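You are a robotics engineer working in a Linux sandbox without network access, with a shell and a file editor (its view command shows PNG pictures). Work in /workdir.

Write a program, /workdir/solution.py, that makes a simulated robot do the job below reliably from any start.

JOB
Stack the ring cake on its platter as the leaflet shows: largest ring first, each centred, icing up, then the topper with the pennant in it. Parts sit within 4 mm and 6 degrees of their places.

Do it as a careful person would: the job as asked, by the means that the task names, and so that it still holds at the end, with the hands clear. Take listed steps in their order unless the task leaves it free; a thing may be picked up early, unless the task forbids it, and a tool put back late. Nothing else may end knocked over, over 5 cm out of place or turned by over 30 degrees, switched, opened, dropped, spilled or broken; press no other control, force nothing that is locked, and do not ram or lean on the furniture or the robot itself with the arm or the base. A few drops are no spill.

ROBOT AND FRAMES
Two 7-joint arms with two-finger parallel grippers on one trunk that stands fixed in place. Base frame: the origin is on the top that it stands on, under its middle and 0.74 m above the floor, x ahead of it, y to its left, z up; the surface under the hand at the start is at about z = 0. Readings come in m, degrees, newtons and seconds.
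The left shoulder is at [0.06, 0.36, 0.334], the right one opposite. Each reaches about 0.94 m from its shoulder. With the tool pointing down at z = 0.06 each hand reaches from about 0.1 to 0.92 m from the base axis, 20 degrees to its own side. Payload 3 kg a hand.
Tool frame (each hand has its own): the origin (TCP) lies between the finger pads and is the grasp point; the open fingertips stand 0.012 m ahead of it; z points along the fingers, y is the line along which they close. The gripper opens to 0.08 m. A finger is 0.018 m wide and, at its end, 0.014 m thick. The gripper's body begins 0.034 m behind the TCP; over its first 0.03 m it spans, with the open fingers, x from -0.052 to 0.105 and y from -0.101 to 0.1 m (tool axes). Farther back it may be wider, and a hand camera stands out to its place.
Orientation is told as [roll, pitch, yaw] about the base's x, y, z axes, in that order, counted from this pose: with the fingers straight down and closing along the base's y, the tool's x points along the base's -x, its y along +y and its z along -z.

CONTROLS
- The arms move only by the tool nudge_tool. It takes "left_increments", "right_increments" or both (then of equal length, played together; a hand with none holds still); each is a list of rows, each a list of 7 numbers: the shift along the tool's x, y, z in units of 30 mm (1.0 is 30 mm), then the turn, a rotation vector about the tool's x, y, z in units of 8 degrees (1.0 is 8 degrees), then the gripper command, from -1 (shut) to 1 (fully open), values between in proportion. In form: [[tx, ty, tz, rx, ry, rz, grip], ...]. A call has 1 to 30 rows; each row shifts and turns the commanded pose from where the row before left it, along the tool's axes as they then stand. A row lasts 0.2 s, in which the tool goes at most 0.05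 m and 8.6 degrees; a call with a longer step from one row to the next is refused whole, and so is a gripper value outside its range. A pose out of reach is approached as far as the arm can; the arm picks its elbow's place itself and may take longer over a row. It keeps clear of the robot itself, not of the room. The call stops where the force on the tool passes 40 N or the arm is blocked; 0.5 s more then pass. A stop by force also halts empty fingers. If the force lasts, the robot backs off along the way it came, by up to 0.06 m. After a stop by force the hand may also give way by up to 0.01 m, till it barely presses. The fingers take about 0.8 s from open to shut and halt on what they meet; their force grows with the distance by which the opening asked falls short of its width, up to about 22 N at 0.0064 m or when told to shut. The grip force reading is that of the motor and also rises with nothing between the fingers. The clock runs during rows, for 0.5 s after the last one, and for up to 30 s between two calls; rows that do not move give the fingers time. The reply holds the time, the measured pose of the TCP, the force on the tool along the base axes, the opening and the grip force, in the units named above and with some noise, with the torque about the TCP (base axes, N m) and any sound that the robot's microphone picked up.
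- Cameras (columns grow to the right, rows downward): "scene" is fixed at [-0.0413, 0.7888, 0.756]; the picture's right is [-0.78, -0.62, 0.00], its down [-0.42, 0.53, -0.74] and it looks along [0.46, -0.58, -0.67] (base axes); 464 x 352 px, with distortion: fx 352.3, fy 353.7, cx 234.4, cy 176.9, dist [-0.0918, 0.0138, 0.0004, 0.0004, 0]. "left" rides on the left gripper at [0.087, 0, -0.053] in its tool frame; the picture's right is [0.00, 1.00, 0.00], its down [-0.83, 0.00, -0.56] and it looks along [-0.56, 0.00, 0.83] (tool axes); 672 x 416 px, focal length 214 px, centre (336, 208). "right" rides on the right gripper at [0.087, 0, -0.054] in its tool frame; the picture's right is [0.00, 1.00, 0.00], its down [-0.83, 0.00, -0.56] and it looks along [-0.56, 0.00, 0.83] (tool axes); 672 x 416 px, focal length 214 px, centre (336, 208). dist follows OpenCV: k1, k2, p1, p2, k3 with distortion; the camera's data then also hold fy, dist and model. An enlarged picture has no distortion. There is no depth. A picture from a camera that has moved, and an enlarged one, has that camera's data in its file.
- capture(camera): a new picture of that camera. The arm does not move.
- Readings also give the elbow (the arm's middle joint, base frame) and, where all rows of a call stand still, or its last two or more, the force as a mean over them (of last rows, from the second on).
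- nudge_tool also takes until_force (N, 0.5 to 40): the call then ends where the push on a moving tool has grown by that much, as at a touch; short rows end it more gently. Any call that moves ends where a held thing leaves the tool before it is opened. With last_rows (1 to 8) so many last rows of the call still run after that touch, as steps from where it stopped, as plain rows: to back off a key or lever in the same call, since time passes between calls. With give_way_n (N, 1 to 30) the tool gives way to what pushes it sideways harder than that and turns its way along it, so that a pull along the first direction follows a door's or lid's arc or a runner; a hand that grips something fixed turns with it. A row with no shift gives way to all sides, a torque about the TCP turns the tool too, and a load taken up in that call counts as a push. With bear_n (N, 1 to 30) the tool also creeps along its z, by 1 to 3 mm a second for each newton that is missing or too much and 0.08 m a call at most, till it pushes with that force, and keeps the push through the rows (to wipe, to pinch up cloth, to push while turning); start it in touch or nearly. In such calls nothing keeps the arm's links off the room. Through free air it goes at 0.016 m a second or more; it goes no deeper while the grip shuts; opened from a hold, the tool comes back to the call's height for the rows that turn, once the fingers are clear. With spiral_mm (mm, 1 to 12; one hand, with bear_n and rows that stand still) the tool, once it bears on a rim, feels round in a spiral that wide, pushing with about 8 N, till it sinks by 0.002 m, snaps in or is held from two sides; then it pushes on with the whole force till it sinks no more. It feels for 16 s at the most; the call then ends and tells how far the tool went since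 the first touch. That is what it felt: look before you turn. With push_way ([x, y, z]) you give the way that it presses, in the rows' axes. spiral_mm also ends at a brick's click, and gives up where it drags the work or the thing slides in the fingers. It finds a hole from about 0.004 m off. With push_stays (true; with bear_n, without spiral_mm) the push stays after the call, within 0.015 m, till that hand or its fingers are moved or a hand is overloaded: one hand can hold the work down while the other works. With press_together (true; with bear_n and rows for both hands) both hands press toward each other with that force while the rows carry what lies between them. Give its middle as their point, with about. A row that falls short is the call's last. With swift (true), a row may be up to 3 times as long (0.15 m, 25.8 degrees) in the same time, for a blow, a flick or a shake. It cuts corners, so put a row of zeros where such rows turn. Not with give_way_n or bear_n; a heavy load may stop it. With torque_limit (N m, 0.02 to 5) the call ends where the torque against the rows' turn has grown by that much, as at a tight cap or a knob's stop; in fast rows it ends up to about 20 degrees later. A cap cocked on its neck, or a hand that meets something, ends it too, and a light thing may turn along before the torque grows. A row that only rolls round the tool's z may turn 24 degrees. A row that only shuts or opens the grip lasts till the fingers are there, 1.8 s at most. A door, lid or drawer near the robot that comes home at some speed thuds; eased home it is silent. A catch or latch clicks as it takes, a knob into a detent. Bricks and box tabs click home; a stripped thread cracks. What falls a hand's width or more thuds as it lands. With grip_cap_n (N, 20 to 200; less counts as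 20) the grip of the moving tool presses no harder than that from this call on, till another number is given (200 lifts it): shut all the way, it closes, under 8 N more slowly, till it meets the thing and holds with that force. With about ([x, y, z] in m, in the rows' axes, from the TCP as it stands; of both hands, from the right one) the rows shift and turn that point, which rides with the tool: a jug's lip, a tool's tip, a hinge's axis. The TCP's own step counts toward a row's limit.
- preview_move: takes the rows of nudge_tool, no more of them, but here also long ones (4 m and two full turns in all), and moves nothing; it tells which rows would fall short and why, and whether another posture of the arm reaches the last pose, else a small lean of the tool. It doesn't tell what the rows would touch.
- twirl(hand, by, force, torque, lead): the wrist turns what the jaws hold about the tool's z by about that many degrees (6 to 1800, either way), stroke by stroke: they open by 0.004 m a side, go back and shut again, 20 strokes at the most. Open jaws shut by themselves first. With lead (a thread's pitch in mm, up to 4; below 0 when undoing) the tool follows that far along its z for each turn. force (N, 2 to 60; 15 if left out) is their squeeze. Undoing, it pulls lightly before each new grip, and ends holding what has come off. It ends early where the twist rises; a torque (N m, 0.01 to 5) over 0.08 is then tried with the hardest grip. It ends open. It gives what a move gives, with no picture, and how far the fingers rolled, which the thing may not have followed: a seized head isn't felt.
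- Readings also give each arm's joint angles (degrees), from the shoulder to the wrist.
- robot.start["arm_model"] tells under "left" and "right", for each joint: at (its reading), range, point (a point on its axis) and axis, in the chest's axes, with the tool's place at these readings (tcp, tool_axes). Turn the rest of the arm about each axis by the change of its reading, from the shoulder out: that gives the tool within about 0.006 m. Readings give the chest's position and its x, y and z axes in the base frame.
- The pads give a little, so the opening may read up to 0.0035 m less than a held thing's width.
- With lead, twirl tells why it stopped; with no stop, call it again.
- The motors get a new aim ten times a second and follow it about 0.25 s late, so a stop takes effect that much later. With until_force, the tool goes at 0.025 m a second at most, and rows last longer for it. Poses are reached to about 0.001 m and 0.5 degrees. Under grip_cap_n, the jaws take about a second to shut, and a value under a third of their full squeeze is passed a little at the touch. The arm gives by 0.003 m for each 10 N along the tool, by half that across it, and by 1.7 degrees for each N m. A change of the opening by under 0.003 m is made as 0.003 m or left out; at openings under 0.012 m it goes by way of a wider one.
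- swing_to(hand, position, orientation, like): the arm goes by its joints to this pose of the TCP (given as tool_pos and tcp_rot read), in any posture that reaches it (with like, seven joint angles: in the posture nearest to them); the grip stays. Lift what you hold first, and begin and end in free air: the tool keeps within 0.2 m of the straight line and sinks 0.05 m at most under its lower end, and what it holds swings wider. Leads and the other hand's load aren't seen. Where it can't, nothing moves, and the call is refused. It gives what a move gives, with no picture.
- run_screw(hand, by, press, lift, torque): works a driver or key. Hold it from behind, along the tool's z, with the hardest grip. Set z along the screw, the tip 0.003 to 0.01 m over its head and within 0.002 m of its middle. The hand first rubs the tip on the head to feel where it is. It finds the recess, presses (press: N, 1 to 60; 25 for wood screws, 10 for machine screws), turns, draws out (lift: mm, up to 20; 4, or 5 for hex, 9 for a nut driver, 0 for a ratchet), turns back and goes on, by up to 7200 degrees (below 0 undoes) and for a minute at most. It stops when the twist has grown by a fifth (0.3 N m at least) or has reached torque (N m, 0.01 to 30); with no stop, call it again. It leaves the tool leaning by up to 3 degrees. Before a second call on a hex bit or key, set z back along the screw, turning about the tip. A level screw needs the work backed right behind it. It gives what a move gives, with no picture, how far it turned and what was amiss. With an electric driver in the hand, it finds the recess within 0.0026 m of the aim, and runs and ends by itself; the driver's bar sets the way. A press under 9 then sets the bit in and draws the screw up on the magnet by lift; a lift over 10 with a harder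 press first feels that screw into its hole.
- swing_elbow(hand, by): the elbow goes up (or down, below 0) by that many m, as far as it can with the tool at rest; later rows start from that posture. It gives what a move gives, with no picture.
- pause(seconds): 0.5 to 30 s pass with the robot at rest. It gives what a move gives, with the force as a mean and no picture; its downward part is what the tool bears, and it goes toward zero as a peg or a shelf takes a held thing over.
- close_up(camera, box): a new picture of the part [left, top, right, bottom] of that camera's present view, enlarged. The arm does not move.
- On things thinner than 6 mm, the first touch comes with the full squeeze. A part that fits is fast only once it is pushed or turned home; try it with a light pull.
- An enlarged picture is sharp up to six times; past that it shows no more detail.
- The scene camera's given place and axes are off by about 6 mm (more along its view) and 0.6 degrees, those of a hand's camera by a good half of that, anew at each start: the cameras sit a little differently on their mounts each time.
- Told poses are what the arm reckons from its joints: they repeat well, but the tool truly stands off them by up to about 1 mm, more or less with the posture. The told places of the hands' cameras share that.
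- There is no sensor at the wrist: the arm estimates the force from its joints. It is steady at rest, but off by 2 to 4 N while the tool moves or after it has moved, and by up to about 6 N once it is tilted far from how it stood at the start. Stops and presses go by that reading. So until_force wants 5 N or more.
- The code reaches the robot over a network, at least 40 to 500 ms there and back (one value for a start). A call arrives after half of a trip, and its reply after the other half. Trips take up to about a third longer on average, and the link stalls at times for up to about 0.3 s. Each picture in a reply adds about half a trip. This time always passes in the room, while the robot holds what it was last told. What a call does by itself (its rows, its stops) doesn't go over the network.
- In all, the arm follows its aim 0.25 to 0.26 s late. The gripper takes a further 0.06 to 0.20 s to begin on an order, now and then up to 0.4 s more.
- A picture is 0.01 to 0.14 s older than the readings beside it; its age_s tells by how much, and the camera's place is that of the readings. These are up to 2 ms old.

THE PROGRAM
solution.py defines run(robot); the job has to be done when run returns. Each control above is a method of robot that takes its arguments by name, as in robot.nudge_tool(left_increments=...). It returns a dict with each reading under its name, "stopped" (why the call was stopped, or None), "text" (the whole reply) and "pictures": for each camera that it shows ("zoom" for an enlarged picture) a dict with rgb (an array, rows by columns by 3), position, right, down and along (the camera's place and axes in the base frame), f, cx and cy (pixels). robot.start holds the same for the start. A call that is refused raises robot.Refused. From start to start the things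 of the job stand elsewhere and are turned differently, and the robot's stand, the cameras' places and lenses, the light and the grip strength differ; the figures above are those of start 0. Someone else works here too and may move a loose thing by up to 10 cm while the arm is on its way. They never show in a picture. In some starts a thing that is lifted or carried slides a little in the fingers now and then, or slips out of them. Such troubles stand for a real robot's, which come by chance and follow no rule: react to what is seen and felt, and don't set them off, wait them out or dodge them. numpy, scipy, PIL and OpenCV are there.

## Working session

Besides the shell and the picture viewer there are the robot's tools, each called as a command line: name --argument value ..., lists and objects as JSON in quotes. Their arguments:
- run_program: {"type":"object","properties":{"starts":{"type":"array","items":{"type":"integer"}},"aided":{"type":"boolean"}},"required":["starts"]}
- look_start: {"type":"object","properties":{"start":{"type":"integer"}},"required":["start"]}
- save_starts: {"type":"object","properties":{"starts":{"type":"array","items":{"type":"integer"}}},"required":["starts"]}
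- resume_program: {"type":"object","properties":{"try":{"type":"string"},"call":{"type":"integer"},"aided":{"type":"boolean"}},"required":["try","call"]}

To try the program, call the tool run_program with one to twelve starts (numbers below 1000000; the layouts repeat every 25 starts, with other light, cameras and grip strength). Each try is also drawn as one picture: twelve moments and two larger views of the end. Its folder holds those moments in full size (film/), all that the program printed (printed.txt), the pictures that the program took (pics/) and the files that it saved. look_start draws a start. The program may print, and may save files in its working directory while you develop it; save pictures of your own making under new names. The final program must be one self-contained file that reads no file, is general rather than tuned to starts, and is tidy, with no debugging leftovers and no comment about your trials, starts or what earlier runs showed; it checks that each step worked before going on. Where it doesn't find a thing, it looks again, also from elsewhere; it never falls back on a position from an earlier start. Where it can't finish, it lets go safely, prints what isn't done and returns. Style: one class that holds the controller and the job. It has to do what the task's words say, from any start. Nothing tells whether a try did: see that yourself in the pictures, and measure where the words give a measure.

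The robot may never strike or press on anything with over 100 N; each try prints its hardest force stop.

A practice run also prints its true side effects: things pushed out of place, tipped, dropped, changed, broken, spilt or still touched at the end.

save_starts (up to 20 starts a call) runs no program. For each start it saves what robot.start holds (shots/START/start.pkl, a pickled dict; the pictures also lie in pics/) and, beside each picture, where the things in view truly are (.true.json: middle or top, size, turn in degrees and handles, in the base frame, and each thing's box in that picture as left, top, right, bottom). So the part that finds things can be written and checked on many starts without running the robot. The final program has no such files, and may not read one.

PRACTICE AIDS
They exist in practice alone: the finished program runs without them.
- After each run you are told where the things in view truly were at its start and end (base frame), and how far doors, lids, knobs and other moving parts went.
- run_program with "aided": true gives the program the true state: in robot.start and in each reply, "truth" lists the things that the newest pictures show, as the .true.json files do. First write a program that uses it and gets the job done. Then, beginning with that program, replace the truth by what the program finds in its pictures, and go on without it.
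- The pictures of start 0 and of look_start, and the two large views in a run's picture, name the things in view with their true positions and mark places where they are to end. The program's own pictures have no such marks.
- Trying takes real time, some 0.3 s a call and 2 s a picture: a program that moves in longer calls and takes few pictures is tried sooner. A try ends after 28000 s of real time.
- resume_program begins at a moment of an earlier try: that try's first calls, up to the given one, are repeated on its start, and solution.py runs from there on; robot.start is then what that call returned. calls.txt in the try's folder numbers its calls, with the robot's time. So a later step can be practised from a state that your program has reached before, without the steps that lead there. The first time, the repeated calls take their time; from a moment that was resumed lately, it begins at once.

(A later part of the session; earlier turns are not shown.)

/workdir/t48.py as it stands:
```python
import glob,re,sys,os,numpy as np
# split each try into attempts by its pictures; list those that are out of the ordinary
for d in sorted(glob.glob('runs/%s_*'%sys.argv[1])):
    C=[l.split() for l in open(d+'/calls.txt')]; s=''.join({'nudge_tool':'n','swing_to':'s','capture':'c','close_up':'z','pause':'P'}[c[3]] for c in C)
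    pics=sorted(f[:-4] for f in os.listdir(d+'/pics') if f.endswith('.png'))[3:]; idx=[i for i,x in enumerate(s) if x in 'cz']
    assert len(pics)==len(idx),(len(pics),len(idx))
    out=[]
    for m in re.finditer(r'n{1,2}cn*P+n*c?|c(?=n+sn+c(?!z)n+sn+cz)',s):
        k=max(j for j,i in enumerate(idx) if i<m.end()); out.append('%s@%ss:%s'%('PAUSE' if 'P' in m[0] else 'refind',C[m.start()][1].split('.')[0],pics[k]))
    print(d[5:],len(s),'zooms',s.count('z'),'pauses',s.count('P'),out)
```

View /workdir/vrest.png

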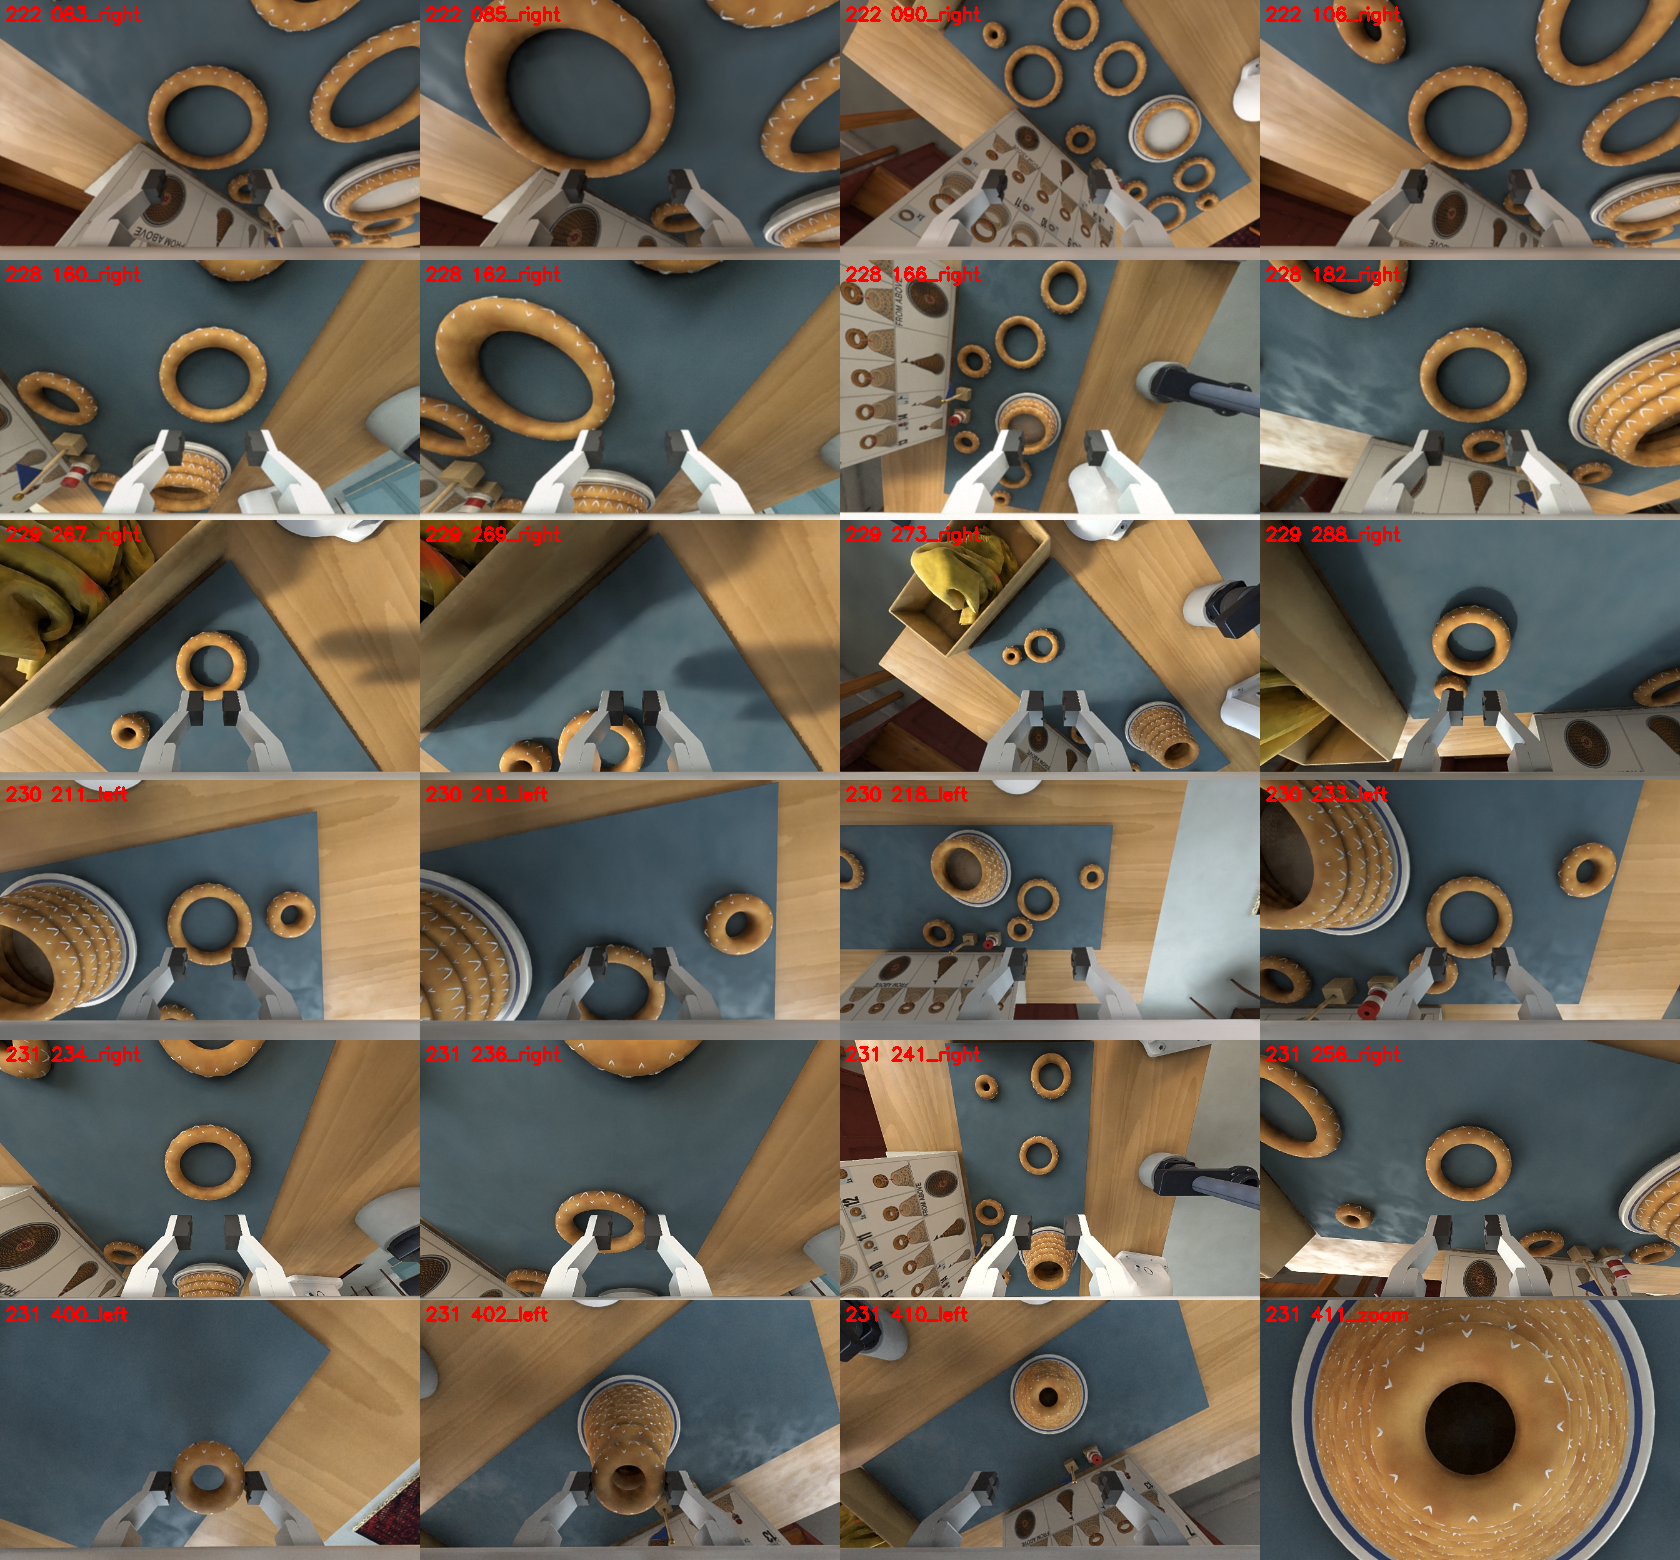

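run_program --starts '[234,235,236,237,238,239,240,241,242,243,244,245]'

```text
start 234: the program ran to its end; ended at 703 s after 436 calls; force stops 0; side effects: none; picture: runs/059_start234/film.png
truly, at the start (base frame, m): almond cake ring middle [0.44, -0.255, 0.012], turned -90.0 degrees; almond cake ring middle [0.445, -0.075, 0.012], turned -90.0 degrees; almond cake ring middle [0.51, 0.436, 0.012], turned 178.0 degrees; almond cake ring middle [0.285, 0.005, 0.012], turned -90.0 degrees; almond cake ring middle [0.31, 0.385, 0.012], turned -90.0 degrees; almond cake ring middle [0.295, -0.14, 0.012], turned -90.0 degrees; almond cake ring middle [0.29, -0.275, 0.012], turned -90.0 degrees; almond cake ring middle [0.47, 0.07, 0.012], turned -90.0 degrees; almond cake ring middle [0.465, 0.31, 0.012], turned -90.0 degrees; almond cake ring middle [0.33, 0.498, 0.012], turned -90.0 degrees; almond cake ring middle [0.44, -0.255, 0.012], turned -90.0 degrees; striped cake topper middle [0.485, 0.225, 0.029], turned -90.0 degrees; cake pennant middle [0.485, 0.14, 0.046], turned -90.0 degrees; ring cake leaflet middle [0.63, 0.095, 0.133], turned -90.0 degrees; cake platter middle [0.3, 0.2, 0.015], turned -90.0 degrees
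truly, at the end (base frame, m): almond cake ring middle [0.299, 0.199, 0.032], turned -30.0 degrees; almond cake ring middle [0.3, 0.199, 0.045], turned -45.0 degrees; almond cake ring middle [0.3, 0.201, 0.058], turned 119.0 degrees; almond cake ring middle [0.3, 0.2, 0.071], turned -76.0 degrees; almond cake ring middle [0.3, 0.2, 0.084], turned -121.0 degrees; almond cake ring middle [0.3, 0.199, 0.097], turned -76.0 degrees; almond cake ring middle [0.301, 0.2, 0.11], turned -60.0 degrees; almond cake ring middle [0.3, 0.2, 0.123], turned -75.0 degrees; almond cake ring middle [0.3, 0.201, 0.136], turned -120.0 degrees; almond cake ring middle [0.3, 0.201, 0.149], turned -136.0 degrees; almond cake ring middle [0.299, 0.2, 0.162], turned -35.0 degrees; striped cake topper middle [0.299, 0.201, 0.178], turned -87.0 degrees; cake pennant middle [0.301, 0.18, 0.215], turned -85.0 degrees
The cake is stacked, with topper and pennant.

start 235: the program ran to its end; ended at 704 s after 454 calls; force stops 0; side effects: none; picture: runs/059_start235/film.png
truly, at the start (base frame, m): almond cake ring middle [0.44, -0.205, 0.012], turned -90.0 degrees; almond cake ring middle [0.445, -0.025, 0.012], turned -90.0 degrees; almond cake ring middle [0.45, 0.495, 0.012], turned -90.0 degrees; almond cake ring middle [0.285, 0.055, 0.012], turned -90.0 degrees; almond cake ring middle [0.31, 0.435, 0.012], turned -90.0 degrees; almond cake ring middle [0.295, -0.09, 0.012], turned -90.0 degrees; almond cake ring middle [0.281, -0.207, 0.012], turned -75.0 degrees; almond cake ring middle [0.47, 0.12, 0.012], turned -90.0 degrees; almond cake ring middle [0.465, 0.36, 0.012], turned -90.0 degrees; almond cake ring middle [0.33, 0.548, 0.012], turned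 -90.0 degrees; almond cake ring middle [0.44, -0.205, 0.012], turned -90.0 degrees; striped cake topper middle [0.485, 0.275, 0.029], turned -90.0 degrees; cake pennant middle [0.485, 0.19, 0.046], turned -90.0 degrees; ring cake leaflet middle [0.63, 0.145, 0.133], turned -90.0 degrees; cake platter middle [0.3, 0.25, 0.015], turned -90.0 degrees; pastry board middle [0.36, 0.145, 0.013], turned -90.0 degrees
truly, at the end (base frame, m): almond cake ring middle [0.3, 0.249, 0.032], turned 10.0 degrees; almond cake ring middle [0.301, 0.248, 0.045], turned -66.0 degrees; almond cake ring middle [0.3, 0.251, 0.058], turned -141.0 degrees; almond cake ring middle [0.3, 0.25, 0.071], turned -96.0 degrees; almond cake ring middle [0.301, 0.25, 0.084], turned -141.0 degrees; almond cake ring middle [0.301, 0.249, 0.097], turned -66.0 degrees; almond cake ring middle [0.301, 0.249, 0.11], turned -51.0 degrees; almond cake ring middle [0.301, 0.25, 0.123], turned -66.0 degrees; almond cake ring middle [0.3, 0.25, 0.136], turned -112.0 degrees; almond cake ring middle [0.3, 0.251, 0.149], turned -158.0 degrees; almond cake ring middle [0.301, 0.25, 0.162], turned -82.0 degrees; striped cake topper middle [0.3, 0.25, 0.178], turned -89.0 degrees; cake pennant middle [0.3, 0.23, 0.215], turned -91.0 degrees
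The cake is stacked, with topper and pennant.

start 236: the program ran to its end; ended at 769 s after 470 calls; force stops 0; side effects: none; picture: runs/059_start236/film.png
truly, at the start (base frame, m): almond cake ring middle [0.44, -0.255, 0.012], turned -90.0 degrees; almond cake ring middle [0.445, -0.075, 0.012], turned -90.0 degrees; almond cake ring middle [0.45, 0.445, 0.012], turned -90.0 degrees; almond cake ring middle [0.285, 0.005, 0.012], turned -90.0 degrees; almond cake ring middle [0.31, 0.385, 0.012], turned -90.0 degrees; almond cake ring middle [0.295, -0.14, 0.012], turned -90.0 degrees; almond cake ring middle [0.29, -0.275, 0.012], turned -90.0 degrees; almond cake ring middle [0.47, 0.07, 0.012], turned -90.0 degrees; almond cake ring middle [0.465, 0.31, 0.012], turned -90.0 degrees; almond cake ring middle [0.33, 0.498, 0.012], turned -90.0 degrees; almond cake ring middle [0.44, -0.255, 0.012], turned -90.0 degrees; striped cake topper middle [0.485, 0.225, 0.029], turned -90.0 degrees; cake pennant middle [0.485, 0.14, 0.046], turned -90.0 degrees; ring cake leaflet middle [0.63, 0.095, 0.133], turned -90.0 degrees; cake platter middle [0.3, 0.2, 0.015], turned -90.0 degrees; pastry board middle [0.36, 0.095, 0.013], turned -90.0 degrees
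truly, at the end (base frame, m): almond cake ring middle [0.3, 0.199, 0.032], turned -30.0 degrees; almond cake ring middle [0.3, 0.199, 0.045], turned -45.0 degrees; almond cake ring middle [0.3, 0.201, 0.058], turned -150.0 degrees; almond cake ring middle [0.301, 0.2, 0.071], turned -75.0 degrees; almond cake ring middle [0.3, 0.199, 0.084], turned -120.0 degrees; almond cake ring middle [0.301, 0.2, 0.097], turned -74.0 degrees; almond cake ring middle [0.301, 0.2, 0.11], turned -60.0 degrees; almond cake ring middle [0.301, 0.2, 0.123], turned -75.0 degrees; almond cake ring middle [0.3, 0.201, 0.136], turned -120.0 degrees; almond cake ring middle [0.299, 0.2, 0.149], turned -136.0 degrees; almond cake ring middle [0.3, 0.2, 0.162], turned -29.0 degrees; striped cake topper middle [0.3, 0.2, 0.178], turned -82.0 degrees; cake pennant middle [0.305, 0.181, 0.215], turned -75.0 degrees
The cake is stacked, with topper and pennant.

start 237: the program ran to its end; ended at 648 s after 441 calls; force stops 0; side effects: none; picture: runs/059_start237/film.png
truly, at the start (base frame, m): almond cake ring middle [0.44, -0.205, 0.012], turned -90.0 degrees; almond cake ring middle [0.445, -0.025, 0.012], turned -90.0 degrees; almond cake ring middle [0.45, 0.495, 0.012], turned -90.0 degrees; almond cake ring middle [0.285, 0.055, 0.012], turned -90.0 degrees; almond cake ring middle [0.31, 0.435, 0.012], turned -90.0 degrees; almond cake ring middle [0.295, -0.09, 0.012], turned -90.0 degrees; almond cake ring middle [0.29, -0.225, 0.012], turned -90.0 degrees; almond cake ring middle [0.47, 0.12, 0.012], turned -90.0 degrees; almond cake ring middle [0.465, 0.36, 0.012], turned -90.0 degrees; almond cake ring middle [0.311, 0.574, 0.012], turned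 35.0 degrees; almond cake ring middle [0.44, -0.205, 0.012], turned -90.0 degrees; striped cake topper middle [0.485, 0.275, 0.029], turned -90.0 degrees; cake pennant middle [0.485, 0.19, 0.046], turned -90.0 degrees; ring cake leaflet middle [0.63, 0.145, 0.133], turned -90.0 degrees; cake platter middle [0.3, 0.25, 0.015], turned -90.0 degrees; pastry board middle [0.36, 0.145, 0.013], turned -90.0 degrees
truly, at the end (base frame, m): almond cake ring middle [0.3, 0.251, 0.032], turned 10.0 degrees; almond cake ring middle [0.3, 0.249, 0.045], turned -65.0 degrees; almond cake ring middle [0.3, 0.25, 0.058], turned -140.0 degrees; almond cake ring middle [0.3, 0.25, 0.071], turned -95.0 degrees; almond cake ring middle [0.3, 0.249, 0.084], turned -140.0 degrees; almond cake ring middle [0.3, 0.25, 0.097], turned -65.0 degrees; almond cake ring middle [0.3, 0.25, 0.11], turned -80.0 degrees; almond cake ring middle [0.3, 0.25, 0.123], turned -67.0 degrees; almond cake ring middle [0.3, 0.25, 0.136], turned -112.0 degrees; almond cake ring middle [0.3, 0.25, 0.149], turned -37.0 degrees; almond cake ring middle [0.3, 0.25, 0.162], turned -75.0 degrees; striped cake topper middle [0.3, 0.25, 0.178], turned -83.0 degrees; cake pennant middle [0.3, 0.23, 0.215], turned -90.0 degrees
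The cake is stacked, with topper and pennant.

start 238: the program ran to its end; ended at 775 s after 523 calls; force stops 0; side effects: none; picture: runs/059_start238/film.png
truly, at the start (base frame, m): almond cake ring middle [0.44, -0.205, 0.012], turned -90.0 degrees; almond cake ring middle [0.445, -0.025, 0.012], turned -90.0 degrees; almond cake ring middle [0.45, 0.495, 0.012], turned -90.0 degrees; almond cake ring middle [0.285, 0.055, 0.012], turned -90.0 degrees; almond cake ring middle [0.31, 0.435, 0.012], turned -90.0 degrees; almond cake ring middle [0.295, -0.09, 0.012], turned -90.0 degrees; almond cake ring middle [0.29, -0.225, 0.012], turned -90.0 degrees; almond cake ring middle [0.47, 0.12, 0.012], turned -90.0 degrees; almond cake ring middle [0.465, 0.36, 0.012], turned -90.0 degrees; almond cake ring middle [0.324, 0.582, 0.012], turned -152.0 degrees; almond cake ring middle [0.44, -0.205, 0.012], turned -90.0 degrees; striped cake topper middle [0.485, 0.275, 0.029], turned -90.0 degrees; cake pennant middle [0.485, 0.19, 0.046], turned -90.0 degrees; ring cake leaflet middle [0.63, 0.145, 0.133], turned -90.0 degrees; cake platter middle [0.3, 0.25, 0.015], turned -90.0 degrees; pastry board middle [0.36, 0.145, 0.013], turned -90.0 degrees
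truly, at the end (base frame, m): almond cake ring middle [0.3, 0.248, 0.032], turned 10.0 degrees; almond cake ring middle [0.3, 0.249, 0.045], turned -65.0 degrees; almond cake ring middle [0.3, 0.25, 0.058], turned -140.0 degrees; almond cake ring middle [0.3, 0.249, 0.071], turned -65.0 degrees; almond cake ring middle [0.3, 0.249, 0.084], turned -139.0 degrees; almond cake ring middle [0.3, 0.249, 0.097], turned -64.0 degrees; almond cake ring middle [0.301, 0.248, 0.11], turned -78.0 degrees; almond cake ring middle [0.3, 0.248, 0.123], turned -62.0 degrees; almond cake ring middle [0.301, 0.25, 0.136], turned -108.0 degrees; almond cake ring middle [0.3, 0.25, 0.149], turned 149.0 degrees; almond cake ring middle [0.3, 0.249, 0.162], turned -75.0 degrees; striped cake topper middle [0.3, 0.249, 0.178], turned -90.0 degrees; cake pennant middle [0.3, 0.229, 0.215], turned -90.0 degrees
The cake is stacked, with topper and pennant.

start 239: the program ran to its end; ended at 574 s after 432 calls; force stops 0; side effects: none; picture: runs/059_start239/film.png
truly, at the start (base frame, m): almond cake ring middle [0.44, -0.205, 0.012], turned -90.0 degrees; almond cake ring middle [0.445, -0.025, 0.012], turned -90.0 degrees; almond cake ring middle [0.483, 0.487, 0.012], turned -97.0 degrees; almond cake ring middle [0.285, 0.055, 0.012], turned -90.0 degrees; almond cake ring middle [0.31, 0.435, 0.012], turned -90.0 degrees; almond cake ring middle [0.295, -0.09, 0.012], turned -90.0 degrees; almond cake ring middle [0.29, -0.225, 0.012], turned -90.0 degrees; almond cake ring middle [0.47, 0.12, 0.012], turned -90.0 degrees; almond cake ring middle [0.465, 0.36, 0.012], turned -90.0 degrees; almond cake ring middle [0.33, 0.548, 0.012], turned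 -90.0 degrees; almond cake ring middle [0.44, -0.205, 0.012], turned -90.0 degrees; striped cake topper middle [0.485, 0.275, 0.029], turned -90.0 degrees; cake pennant middle [0.485, 0.19, 0.046], turned -90.0 degrees; ring cake leaflet middle [0.634, 0.15, 0.133], turned -90.0 degrees; cake platter middle [0.3, 0.25, 0.015], turned -90.0 degrees; pastry board middle [0.36, 0.145, 0.013], turned -90.0 degrees
truly, at the end (base frame, m): almond cake ring middle [0.3, 0.25, 0.032], turned 10.0 degrees; almond cake ring middle [0.3, 0.249, 0.045], turned -65.0 degrees; almond cake ring middle [0.3, 0.25, 0.058], turned -140.0 degrees; almond cake ring middle [0.3, 0.251, 0.071], turned -95.0 degrees; almond cake ring middle [0.301, 0.25, 0.084], turned -140.0 degrees; almond cake ring middle [0.3, 0.25, 0.097], turned -65.0 degrees; almond cake ring middle [0.3, 0.25, 0.11], turned -79.0 degrees; almond cake ring middle [0.3, 0.251, 0.123], turned -65.0 degrees; almond cake ring middle [0.3, 0.251, 0.136], turned -110.0 degrees; almond cake ring middle [0.3, 0.249, 0.149], turned -155.0 degrees; almond cake ring middle [0.3, 0.249, 0.162], turned -51.0 degrees; striped cake topper middle [0.3, 0.249, 0.178], turned -83.0 degrees; cake pennant middle [0.299, 0.229, 0.215], turned -90.0 degrees
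The cake is stacked, with topper and pennant.

start 240: the program ran to its end; ended at 627 s after 431 calls; force stops 0; side effects: none; picture: runs/059_start240/film.png
truly, at the start (base frame, m): almond cake ring middle [0.44, -0.255, 0.012], turned -90.0 degrees; almond cake ring middle [0.445, -0.075, 0.012], turned -90.0 degrees; almond cake ring middle [0.45, 0.445, 0.012], turned -90.0 degrees; almond cake ring middle [0.285, 0.005, 0.012], turned -90.0 degrees; almond cake ring middle [0.31, 0.385, 0.012], turned -90.0 degrees; almond cake ring middle [0.295, -0.14, 0.012], turned -90.0 degrees; almond cake ring middle [0.284, -0.264, 0.012], turned -111.0 degrees; almond cake ring middle [0.47, 0.07, 0.012], turned -90.0 degrees; almond cake ring middle [0.465, 0.31, 0.012], turned -90.0 degrees; almond cake ring middle [0.331, 0.525, 0.012], turned -61.0 degrees; almond cake ring middle [0.44, -0.255, 0.012], turned -90.0 degrees; striped cake topper middle [0.485, 0.225, 0.029], turned -90.0 degrees; cake pennant middle [0.485, 0.14, 0.046], turned -90.0 degrees; ring cake leaflet middle [0.63, 0.095, 0.133], turned -90.0 degrees; cake platter middle [0.3, 0.2, 0.015], turned -90.0 degrees
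truly, at the end (base frame, m): almond cake ring middle [0.299, 0.199, 0.032], turned -30.0 degrees; almond cake ring middle [0.3, 0.199, 0.045], turned -45.0 degrees; almond cake ring middle [0.299, 0.2, 0.058], turned -150.0 degrees; almond cake ring middle [0.3, 0.2, 0.071], turned -75.0 degrees; almond cake ring middle [0.3, 0.2, 0.084], turned -120.0 degrees; almond cake ring middle [0.3, 0.2, 0.097], turned -75.0 degrees; almond cake ring middle [0.3, 0.2, 0.11], turned -88.0 degrees; almond cake ring middle [0.3, 0.2, 0.123], turned -73.0 degrees; almond cake ring middle [0.3, 0.2, 0.136], turned -119.0 degrees; almond cake ring middle [0.299, 0.2, 0.149], turned -136.0 degrees; almond cake ring middle [0.301, 0.2, 0.162], turned -31.0 degrees; striped cake topper middle [0.301, 0.201, 0.178], turned -89.0 degrees; cake pennant middle [0.301, 0.181, 0.215], turned -89.0 degrees
The cake is stacked, with topper and pennant.

start 241: the program ran to its end; ended at 643 s after 437 calls; force stops 0; side effects: none; picture: runs/059_start241/film.png
truly, at the start (base frame, m): almond cake ring middle [0.44, -0.255, 0.012], turned -90.0 degrees; almond cake ring middle [0.445, -0.075, 0.012], turned -90.0 degrees; almond cake ring middle [0.45, 0.445, 0.012], turned -90.0 degrees; almond cake ring middle [0.285, 0.005, 0.012], turned -90.0 degrees; almond cake ring middle [0.31, 0.385, 0.012], turned -90.0 degrees; almond cake ring middle [0.295, -0.14, 0.012], turned -90.0 degrees; almond cake ring middle [0.29, -0.275, 0.012], turned -90.0 degrees; almond cake ring middle [0.47, 0.07, 0.012], turned -90.0 degrees; almond cake ring middle [0.449, 0.314, 0.012], turned -73.0 degrees; almond cake ring middle [0.33, 0.498, 0.012], turned -90.0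 degrees; almond cake ring middle [0.44, -0.255, 0.012], turned -90.0 degrees; striped cake topper middle [0.485, 0.225, 0.029], turned -90.0 degrees; cake pennant middle [0.485, 0.14, 0.046], turned -90.0 degrees; ring cake leaflet middle [0.63, 0.095, 0.133], turned -90.0 degrees; cake platter middle [0.3, 0.2, 0.015], turned -90.0 degrees; pastry board middle [0.36, 0.095, 0.013], turned -90.0 degrees
truly, at the end (base frame, m): almond cake ring middle [0.299, 0.2, 0.032], turned -30.0 degrees; almond cake ring middle [0.3, 0.2, 0.045], turned -46.0 degrees; almond cake ring middle [0.3, 0.2, 0.058], turned -121.0 degrees; almond cake ring middle [0.299, 0.2, 0.071], turned -76.0 degrees; almond cake ring middle [0.3, 0.199, 0.084], turned -121.0 degrees; almond cake ring middle [0.299, 0.2, 0.097], turned -75.0 degrees; almond cake ring middle [0.3, 0.2, 0.11], turned -60.0 degrees; almond cake ring middle [0.299, 0.2, 0.123], turned -75.0 degrees; almond cake ring middle [0.301, 0.2, 0.136], turned -90.0 degrees; almond cake ring middle [0.3, 0.2, 0.149], turned -135.0 degrees; almond cake ring middle [0.299, 0.201, 0.162], turned -31.0 degrees; striped cake topper middle [0.3, 0.202, 0.178], turned -83.0 degrees; cake pennant middle [0.3, 0.181, 0.215], turned -88.0 degrees
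The cake is stacked, with topper and pennant.

start 242: the program ran to its end; ended at 611 s after 434 calls; force stops 0; side effects: none; picture: runs/059_start242/film.png
truly, at the start (base frame, m): almond cake ring middle [0.44, -0.255, 0.012], turned -90.0 degrees; almond cake ring middle [0.445, -0.075, 0.012], turned -90.0 degrees; almond cake ring middle [0.45, 0.445, 0.012], turned -90.0 degrees; almond cake ring middle [0.285, 0.005, 0.012], turned -90.0 degrees; almond cake ring middle [0.31, 0.385, 0.012], turned -90.0 degrees; almond cake ring middle [0.295, -0.14, 0.012], turned -90.0 degrees; almond cake ring middle [0.273, -0.285, 0.012], turned -170.0 degrees; almond cake ring middle [0.47, 0.07, 0.012], turned -90.0 degrees; almond cake ring middle [0.465, 0.31, 0.012], turned -90.0 degrees; almond cake ring middle [0.33, 0.498, 0.012], turned -90.0 degrees; almond cake ring middle [0.44, -0.255, 0.012], turned -90.0 degrees; striped cake topper middle [0.485, 0.225, 0.029], turned -90.0 degrees; cake pennant middle [0.485, 0.14, 0.046], turned -90.0 degrees; ring cake leaflet middle [0.63, 0.095, 0.133], turned -90.0 degrees; cake platter middle [0.3, 0.2, 0.015], turned -90.0 degrees; pastry board middle [0.36, 0.095, 0.013], turned -90.0 degrees
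truly, at the end (base frame, m): almond cake ring middle [0.3, 0.2, 0.032], turned -30.0 degrees; almond cake ring middle [0.301, 0.199, 0.045], turned -45.0 degrees; almond cake ring middle [0.3, 0.2, 0.058], turned -150.0 degrees; almond cake ring middle [0.3, 0.2, 0.071], turned -75.0 degrees; almond cake ring middle [0.299, 0.2, 0.084], turned -120.0 degrees; almond cake ring middle [0.301, 0.199, 0.097], turned -74.0 degrees; almond cake ring middle [0.3, 0.201, 0.11], turned -150.0 degrees; almond cake ring middle [0.3, 0.201, 0.123], turned -75.0 degrees; almond cake ring middle [0.3, 0.2, 0.136], turned -121.0 degrees; almond cake ring middle [0.3, 0.2, 0.149], turned -137.0 degrees; almond cake ring middle [0.3, 0.199, 0.162], turned -33.0 degrees; striped cake topper middle [0.3, 0.199, 0.178], turned -89.0 degrees; cake pennant middle [0.3, 0.178, 0.215], turned -90.0 degrees
The cake is stacked, with topper and pennant.

start 243: the program ran to its end; ended at 600 s after 438 calls; force stops 0; side effects: none; picture: runs/059_start243/film.png
truly, at the start (base frame, m): almond cake ring middle [0.44, -0.205, 0.012], turned -90.0 degrees; almond cake ring middle [0.445, -0.025, 0.012], turned -90.0 degrees; almond cake ring middle [0.45, 0.495, 0.012], turned -90.0 degrees; almond cake ring middle [0.285, 0.055, 0.012], turned -90.0 degrees; almond cake ring middle [0.31, 0.435, 0.012], turned -90.0 degrees; almond cake ring middle [0.295, -0.09, 0.012], turned -90.0 degrees; almond cake ring middle [0.29, -0.225, 0.012], turned -90.0 degrees; almond cake ring middle [0.47, 0.12, 0.012], turned -90.0 degrees; almond cake ring middle [0.465, 0.36, 0.012], turned -90.0 degrees; almond cake ring middle [0.33, 0.548, 0.012], turned -90.0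 degrees; almond cake ring middle [0.44, -0.205, 0.012], turned -90.0 degrees; striped cake topper middle [0.485, 0.275, 0.029], turned -90.0 degrees; cake pennant middle [0.485, 0.19, 0.046], turned -90.0 degrees; ring cake leaflet middle [0.63, 0.145, 0.133], turned -90.0 degrees; cake platter middle [0.3, 0.25, 0.015], turned -90.0 degrees; pastry board middle [0.36, 0.145, 0.013], turned -90.0 degrees
truly, at the end (base frame, m): almond cake ring middle [0.3, 0.25, 0.032], turned 10.0 degrees; almond cake ring middle [0.299, 0.25, 0.045], turned -65.0 degrees; almond cake ring middle [0.3, 0.25, 0.058], turned -140.0 degrees; almond cake ring middle [0.299, 0.25, 0.071], turned -95.0 degrees; almond cake ring middle [0.3, 0.25, 0.084], turned -140.0 degrees; almond cake ring middle [0.3, 0.25, 0.097], turned -65.0 degrees; almond cake ring middle [0.299, 0.25, 0.11], turned -78.0 degrees; almond cake ring middle [0.3, 0.251, 0.123], turned -64.0 degrees; almond cake ring middle [0.3, 0.25, 0.136], turned -109.0 degrees; almond cake ring middle [0.3, 0.25, 0.149], turned -155.0 degrees; almond cake ring middle [0.3, 0.251, 0.162], turned -51.0 degrees; striped cake topper middle [0.3, 0.25, 0.178], turned -82.0 degrees; cake pennant middle [0.301, 0.23, 0.215], turned -86.0 degrees
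The cake is stacked, with topper and pennant.

start 244: the program ran to its end; ended at 637 s after 433 calls; force stops 0; side effects: none; picture: runs/059_start244/film.png
truly, at the start (base frame, m): almond cake ring middle [0.44, -0.205, 0.012], turned -90.0 degrees; almond cake ring middle [0.445, -0.025, 0.012], turned -90.0 degrees; almond cake ring middle [0.45, 0.495, 0.012], turned -90.0 degrees; almond cake ring middle [0.285, 0.055, 0.012], turned -90.0 degrees; almond cake ring middle [0.31, 0.435, 0.012], turned -90.0 degrees; almond cake ring middle [0.29, -0.225, 0.012], turned -90.0 degrees; almond cake ring middle [0.47, 0.12, 0.012], turned -90.0 degrees; almond cake ring middle [0.465, 0.36, 0.012], turned -90.0 degrees; almond cake ring middle [0.33, 0.548, 0.012], turned -90.0 degrees; striped cake topper middle [0.485, 0.275, 0.029], turned -90.0 degrees; cake pennant middle [0.485, 0.19, 0.046], turned -90.0 degrees; ring cake leaflet middle [0.63, 0.145, 0.133], turned -90.0 degrees; cake platter middle [0.3, 0.25, 0.015], turned -90.0 degrees; pastry board middle [0.36, 0.145, 0.013], turned -90.0 degrees
truly, at the end (base frame, m): almond cake ring middle [0.3, 0.251, 0.032], turned 10.0 degrees; almond cake ring middle [0.299, 0.25, 0.045], turned -65.0 degrees; almond cake ring middle [0.3, 0.25, 0.058], turned -140.0 degrees; almond cake ring middle [0.3, 0.25, 0.071], turned -95.0 degrees; almond cake ring middle [0.301, 0.25, 0.084], turned -140.0 degrees; almond cake ring middle [0.3, 0.251, 0.097], turned -65.0 degrees; almond cake ring middle [0.3, 0.25, 0.11], turned -80.0 degrees; almond cake ring middle [0.3, 0.251, 0.123], turned -65.0 degrees; almond cake ring middle [0.3, 0.251, 0.136], turned -111.0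 degrees; almond cake ring middle [0.3, 0.25, 0.149], turned -156.0 degrees; almond cake ring middle [0.3, 0.25, 0.162], turned -52.0 degrees; striped cake topper middle [0.3, 0.25, 0.178], turned -89.0 degrees; cake pennant middle [0.3, 0.23, 0.215], turned -89.0 degrees
truly, parts that move: brown mailer left inner wall turns from 90 (shut) to 0 (open) degrees: 0 at the start, 0 to 0 on the way, 0 at the end
The cake is stacked, with topper and pennant.

start 245: the program ran to its end; ended at 625 s after 451 calls; force stops 0; side effects: none; picture: runs/059_start245/film.png
truly, at the start (base frame, m): almond cake ring middle [0.44, -0.205, 0.012], turned -90.0 degrees; almond cake ring middle [0.445, -0.025, 0.012], turned -90.0 degrees; almond cake ring middle [0.45, 0.495, 0.012], turned -90.0 degrees; almond cake ring middle [0.285, 0.055, 0.012], turned -90.0 degrees; almond cake ring middle [0.31, 0.435, 0.012], turned -90.0 degrees; almond cake ring middle [0.295, -0.09, 0.012], turned -90.0 degrees; almond cake ring middle [0.29, -0.225, 0.012], turned -90.0 degrees; almond cake ring middle [0.47, 0.12, 0.012], turned -90.0 degrees; almond cake ring middle [0.465, 0.36, 0.012], turned -90.0 degrees; almond cake ring middle [0.33, 0.548, 0.012], turned -90.0 degrees; almond cake ring middle [0.44, -0.205, 0.012], turned -90.0 degrees; striped cake topper middle [0.485, 0.275, 0.029], turned -90.0 degrees; cake pennant middle [0.485, 0.19, 0.046], turned -90.0 degrees; ring cake leaflet middle [0.63, 0.145, 0.133], turned -90.0 degrees; cake platter middle [0.3, 0.25, 0.015], turned -90.0 degrees; pastry board middle [0.36, 0.145, 0.013], turned -90.0 degrees
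truly, at the end (base frame, m): almond cake ring middle [0.299, 0.251, 0.032], turned 10.0 degrees; almond cake ring middle [0.299, 0.25, 0.045], turned -66.0 degrees; almond cake ring middle [0.3, 0.25, 0.058], turned -141.0 degrees; almond cake ring middle [0.299, 0.25, 0.071], turned -96.0 degrees; almond cake ring middle [0.3, 0.249, 0.084], turned -111.0 degrees; almond cake ring middle [0.299, 0.25, 0.097], turned -66.0 degrees; almond cake ring middle [0.3, 0.25, 0.11], turned -80.0 degrees; almond cake ring middle [0.3, 0.251, 0.123], turned -65.0 degrees; almond cake ring middle [0.3, 0.249, 0.136], turned -110.0 degrees; almond cake ring middle [0.3, 0.25, 0.149], turned -155.0 degrees; almond cake ring middle [0.299, 0.251, 0.162], turned -50.0 degrees; striped cake topper middle [0.299, 0.251, 0.178], turned -83.0 degrees; cake pennant middle [0.298, 0.231, 0.215], turned -90.0 degrees
The cake is stacked, with topper and pennant.
```

```bash
cd /workdir; python t48.py 059; python - <<'E'
import cv2,os,numpy as np
rows=[]
for d in (236,239,234):
    n=sorted(f[:-4] for f in os.listdir('runs/059_start%d/pics'%d) if f.endswith('.png'))
    ims=[]
    for k in n[-8:]:
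        im=cv2.resize(cv2.imread('runs/059_start%d/pics/%s.png'%(d,k)),(420,260))
        cv2.putText(im,'%d %s'%(d,k),(5,20),0,0.6,(0,0,255),2); ims.append(im)
    rows+= [np.hstack(ims[:4]),np.hstack(ims[4:])]
cv2.imwrite('v236.png',np.vstack(rows))
E
```

```text
059_start234 436 zooms 43 pauses 0 []
059_start235 454 zooms 45 pauses 0 ['refind@275s:200_left']
059_start236 470 zooms 45 pauses 0 ['refind@597s:411_right']
059_start237 441 zooms 43 pauses 0 []
059_start238 523 zooms 47 pauses 0 ['refind@213s:161_right', 'refind@581s:437_left']
059_start239 432 zooms 43 pauses 0 []
059_start240 431 zooms 43 pauses 0 []
059_start241 437 zooms 47 pauses 0 []
059_start242 434 zooms 43 pauses 0 []
059_start243 438 zooms 45 pauses 0 []
059_start244 433 zooms 43 pauses 0 []
059_start245 451 zooms 45 pauses 0 ['refind@242s:198_left']
```

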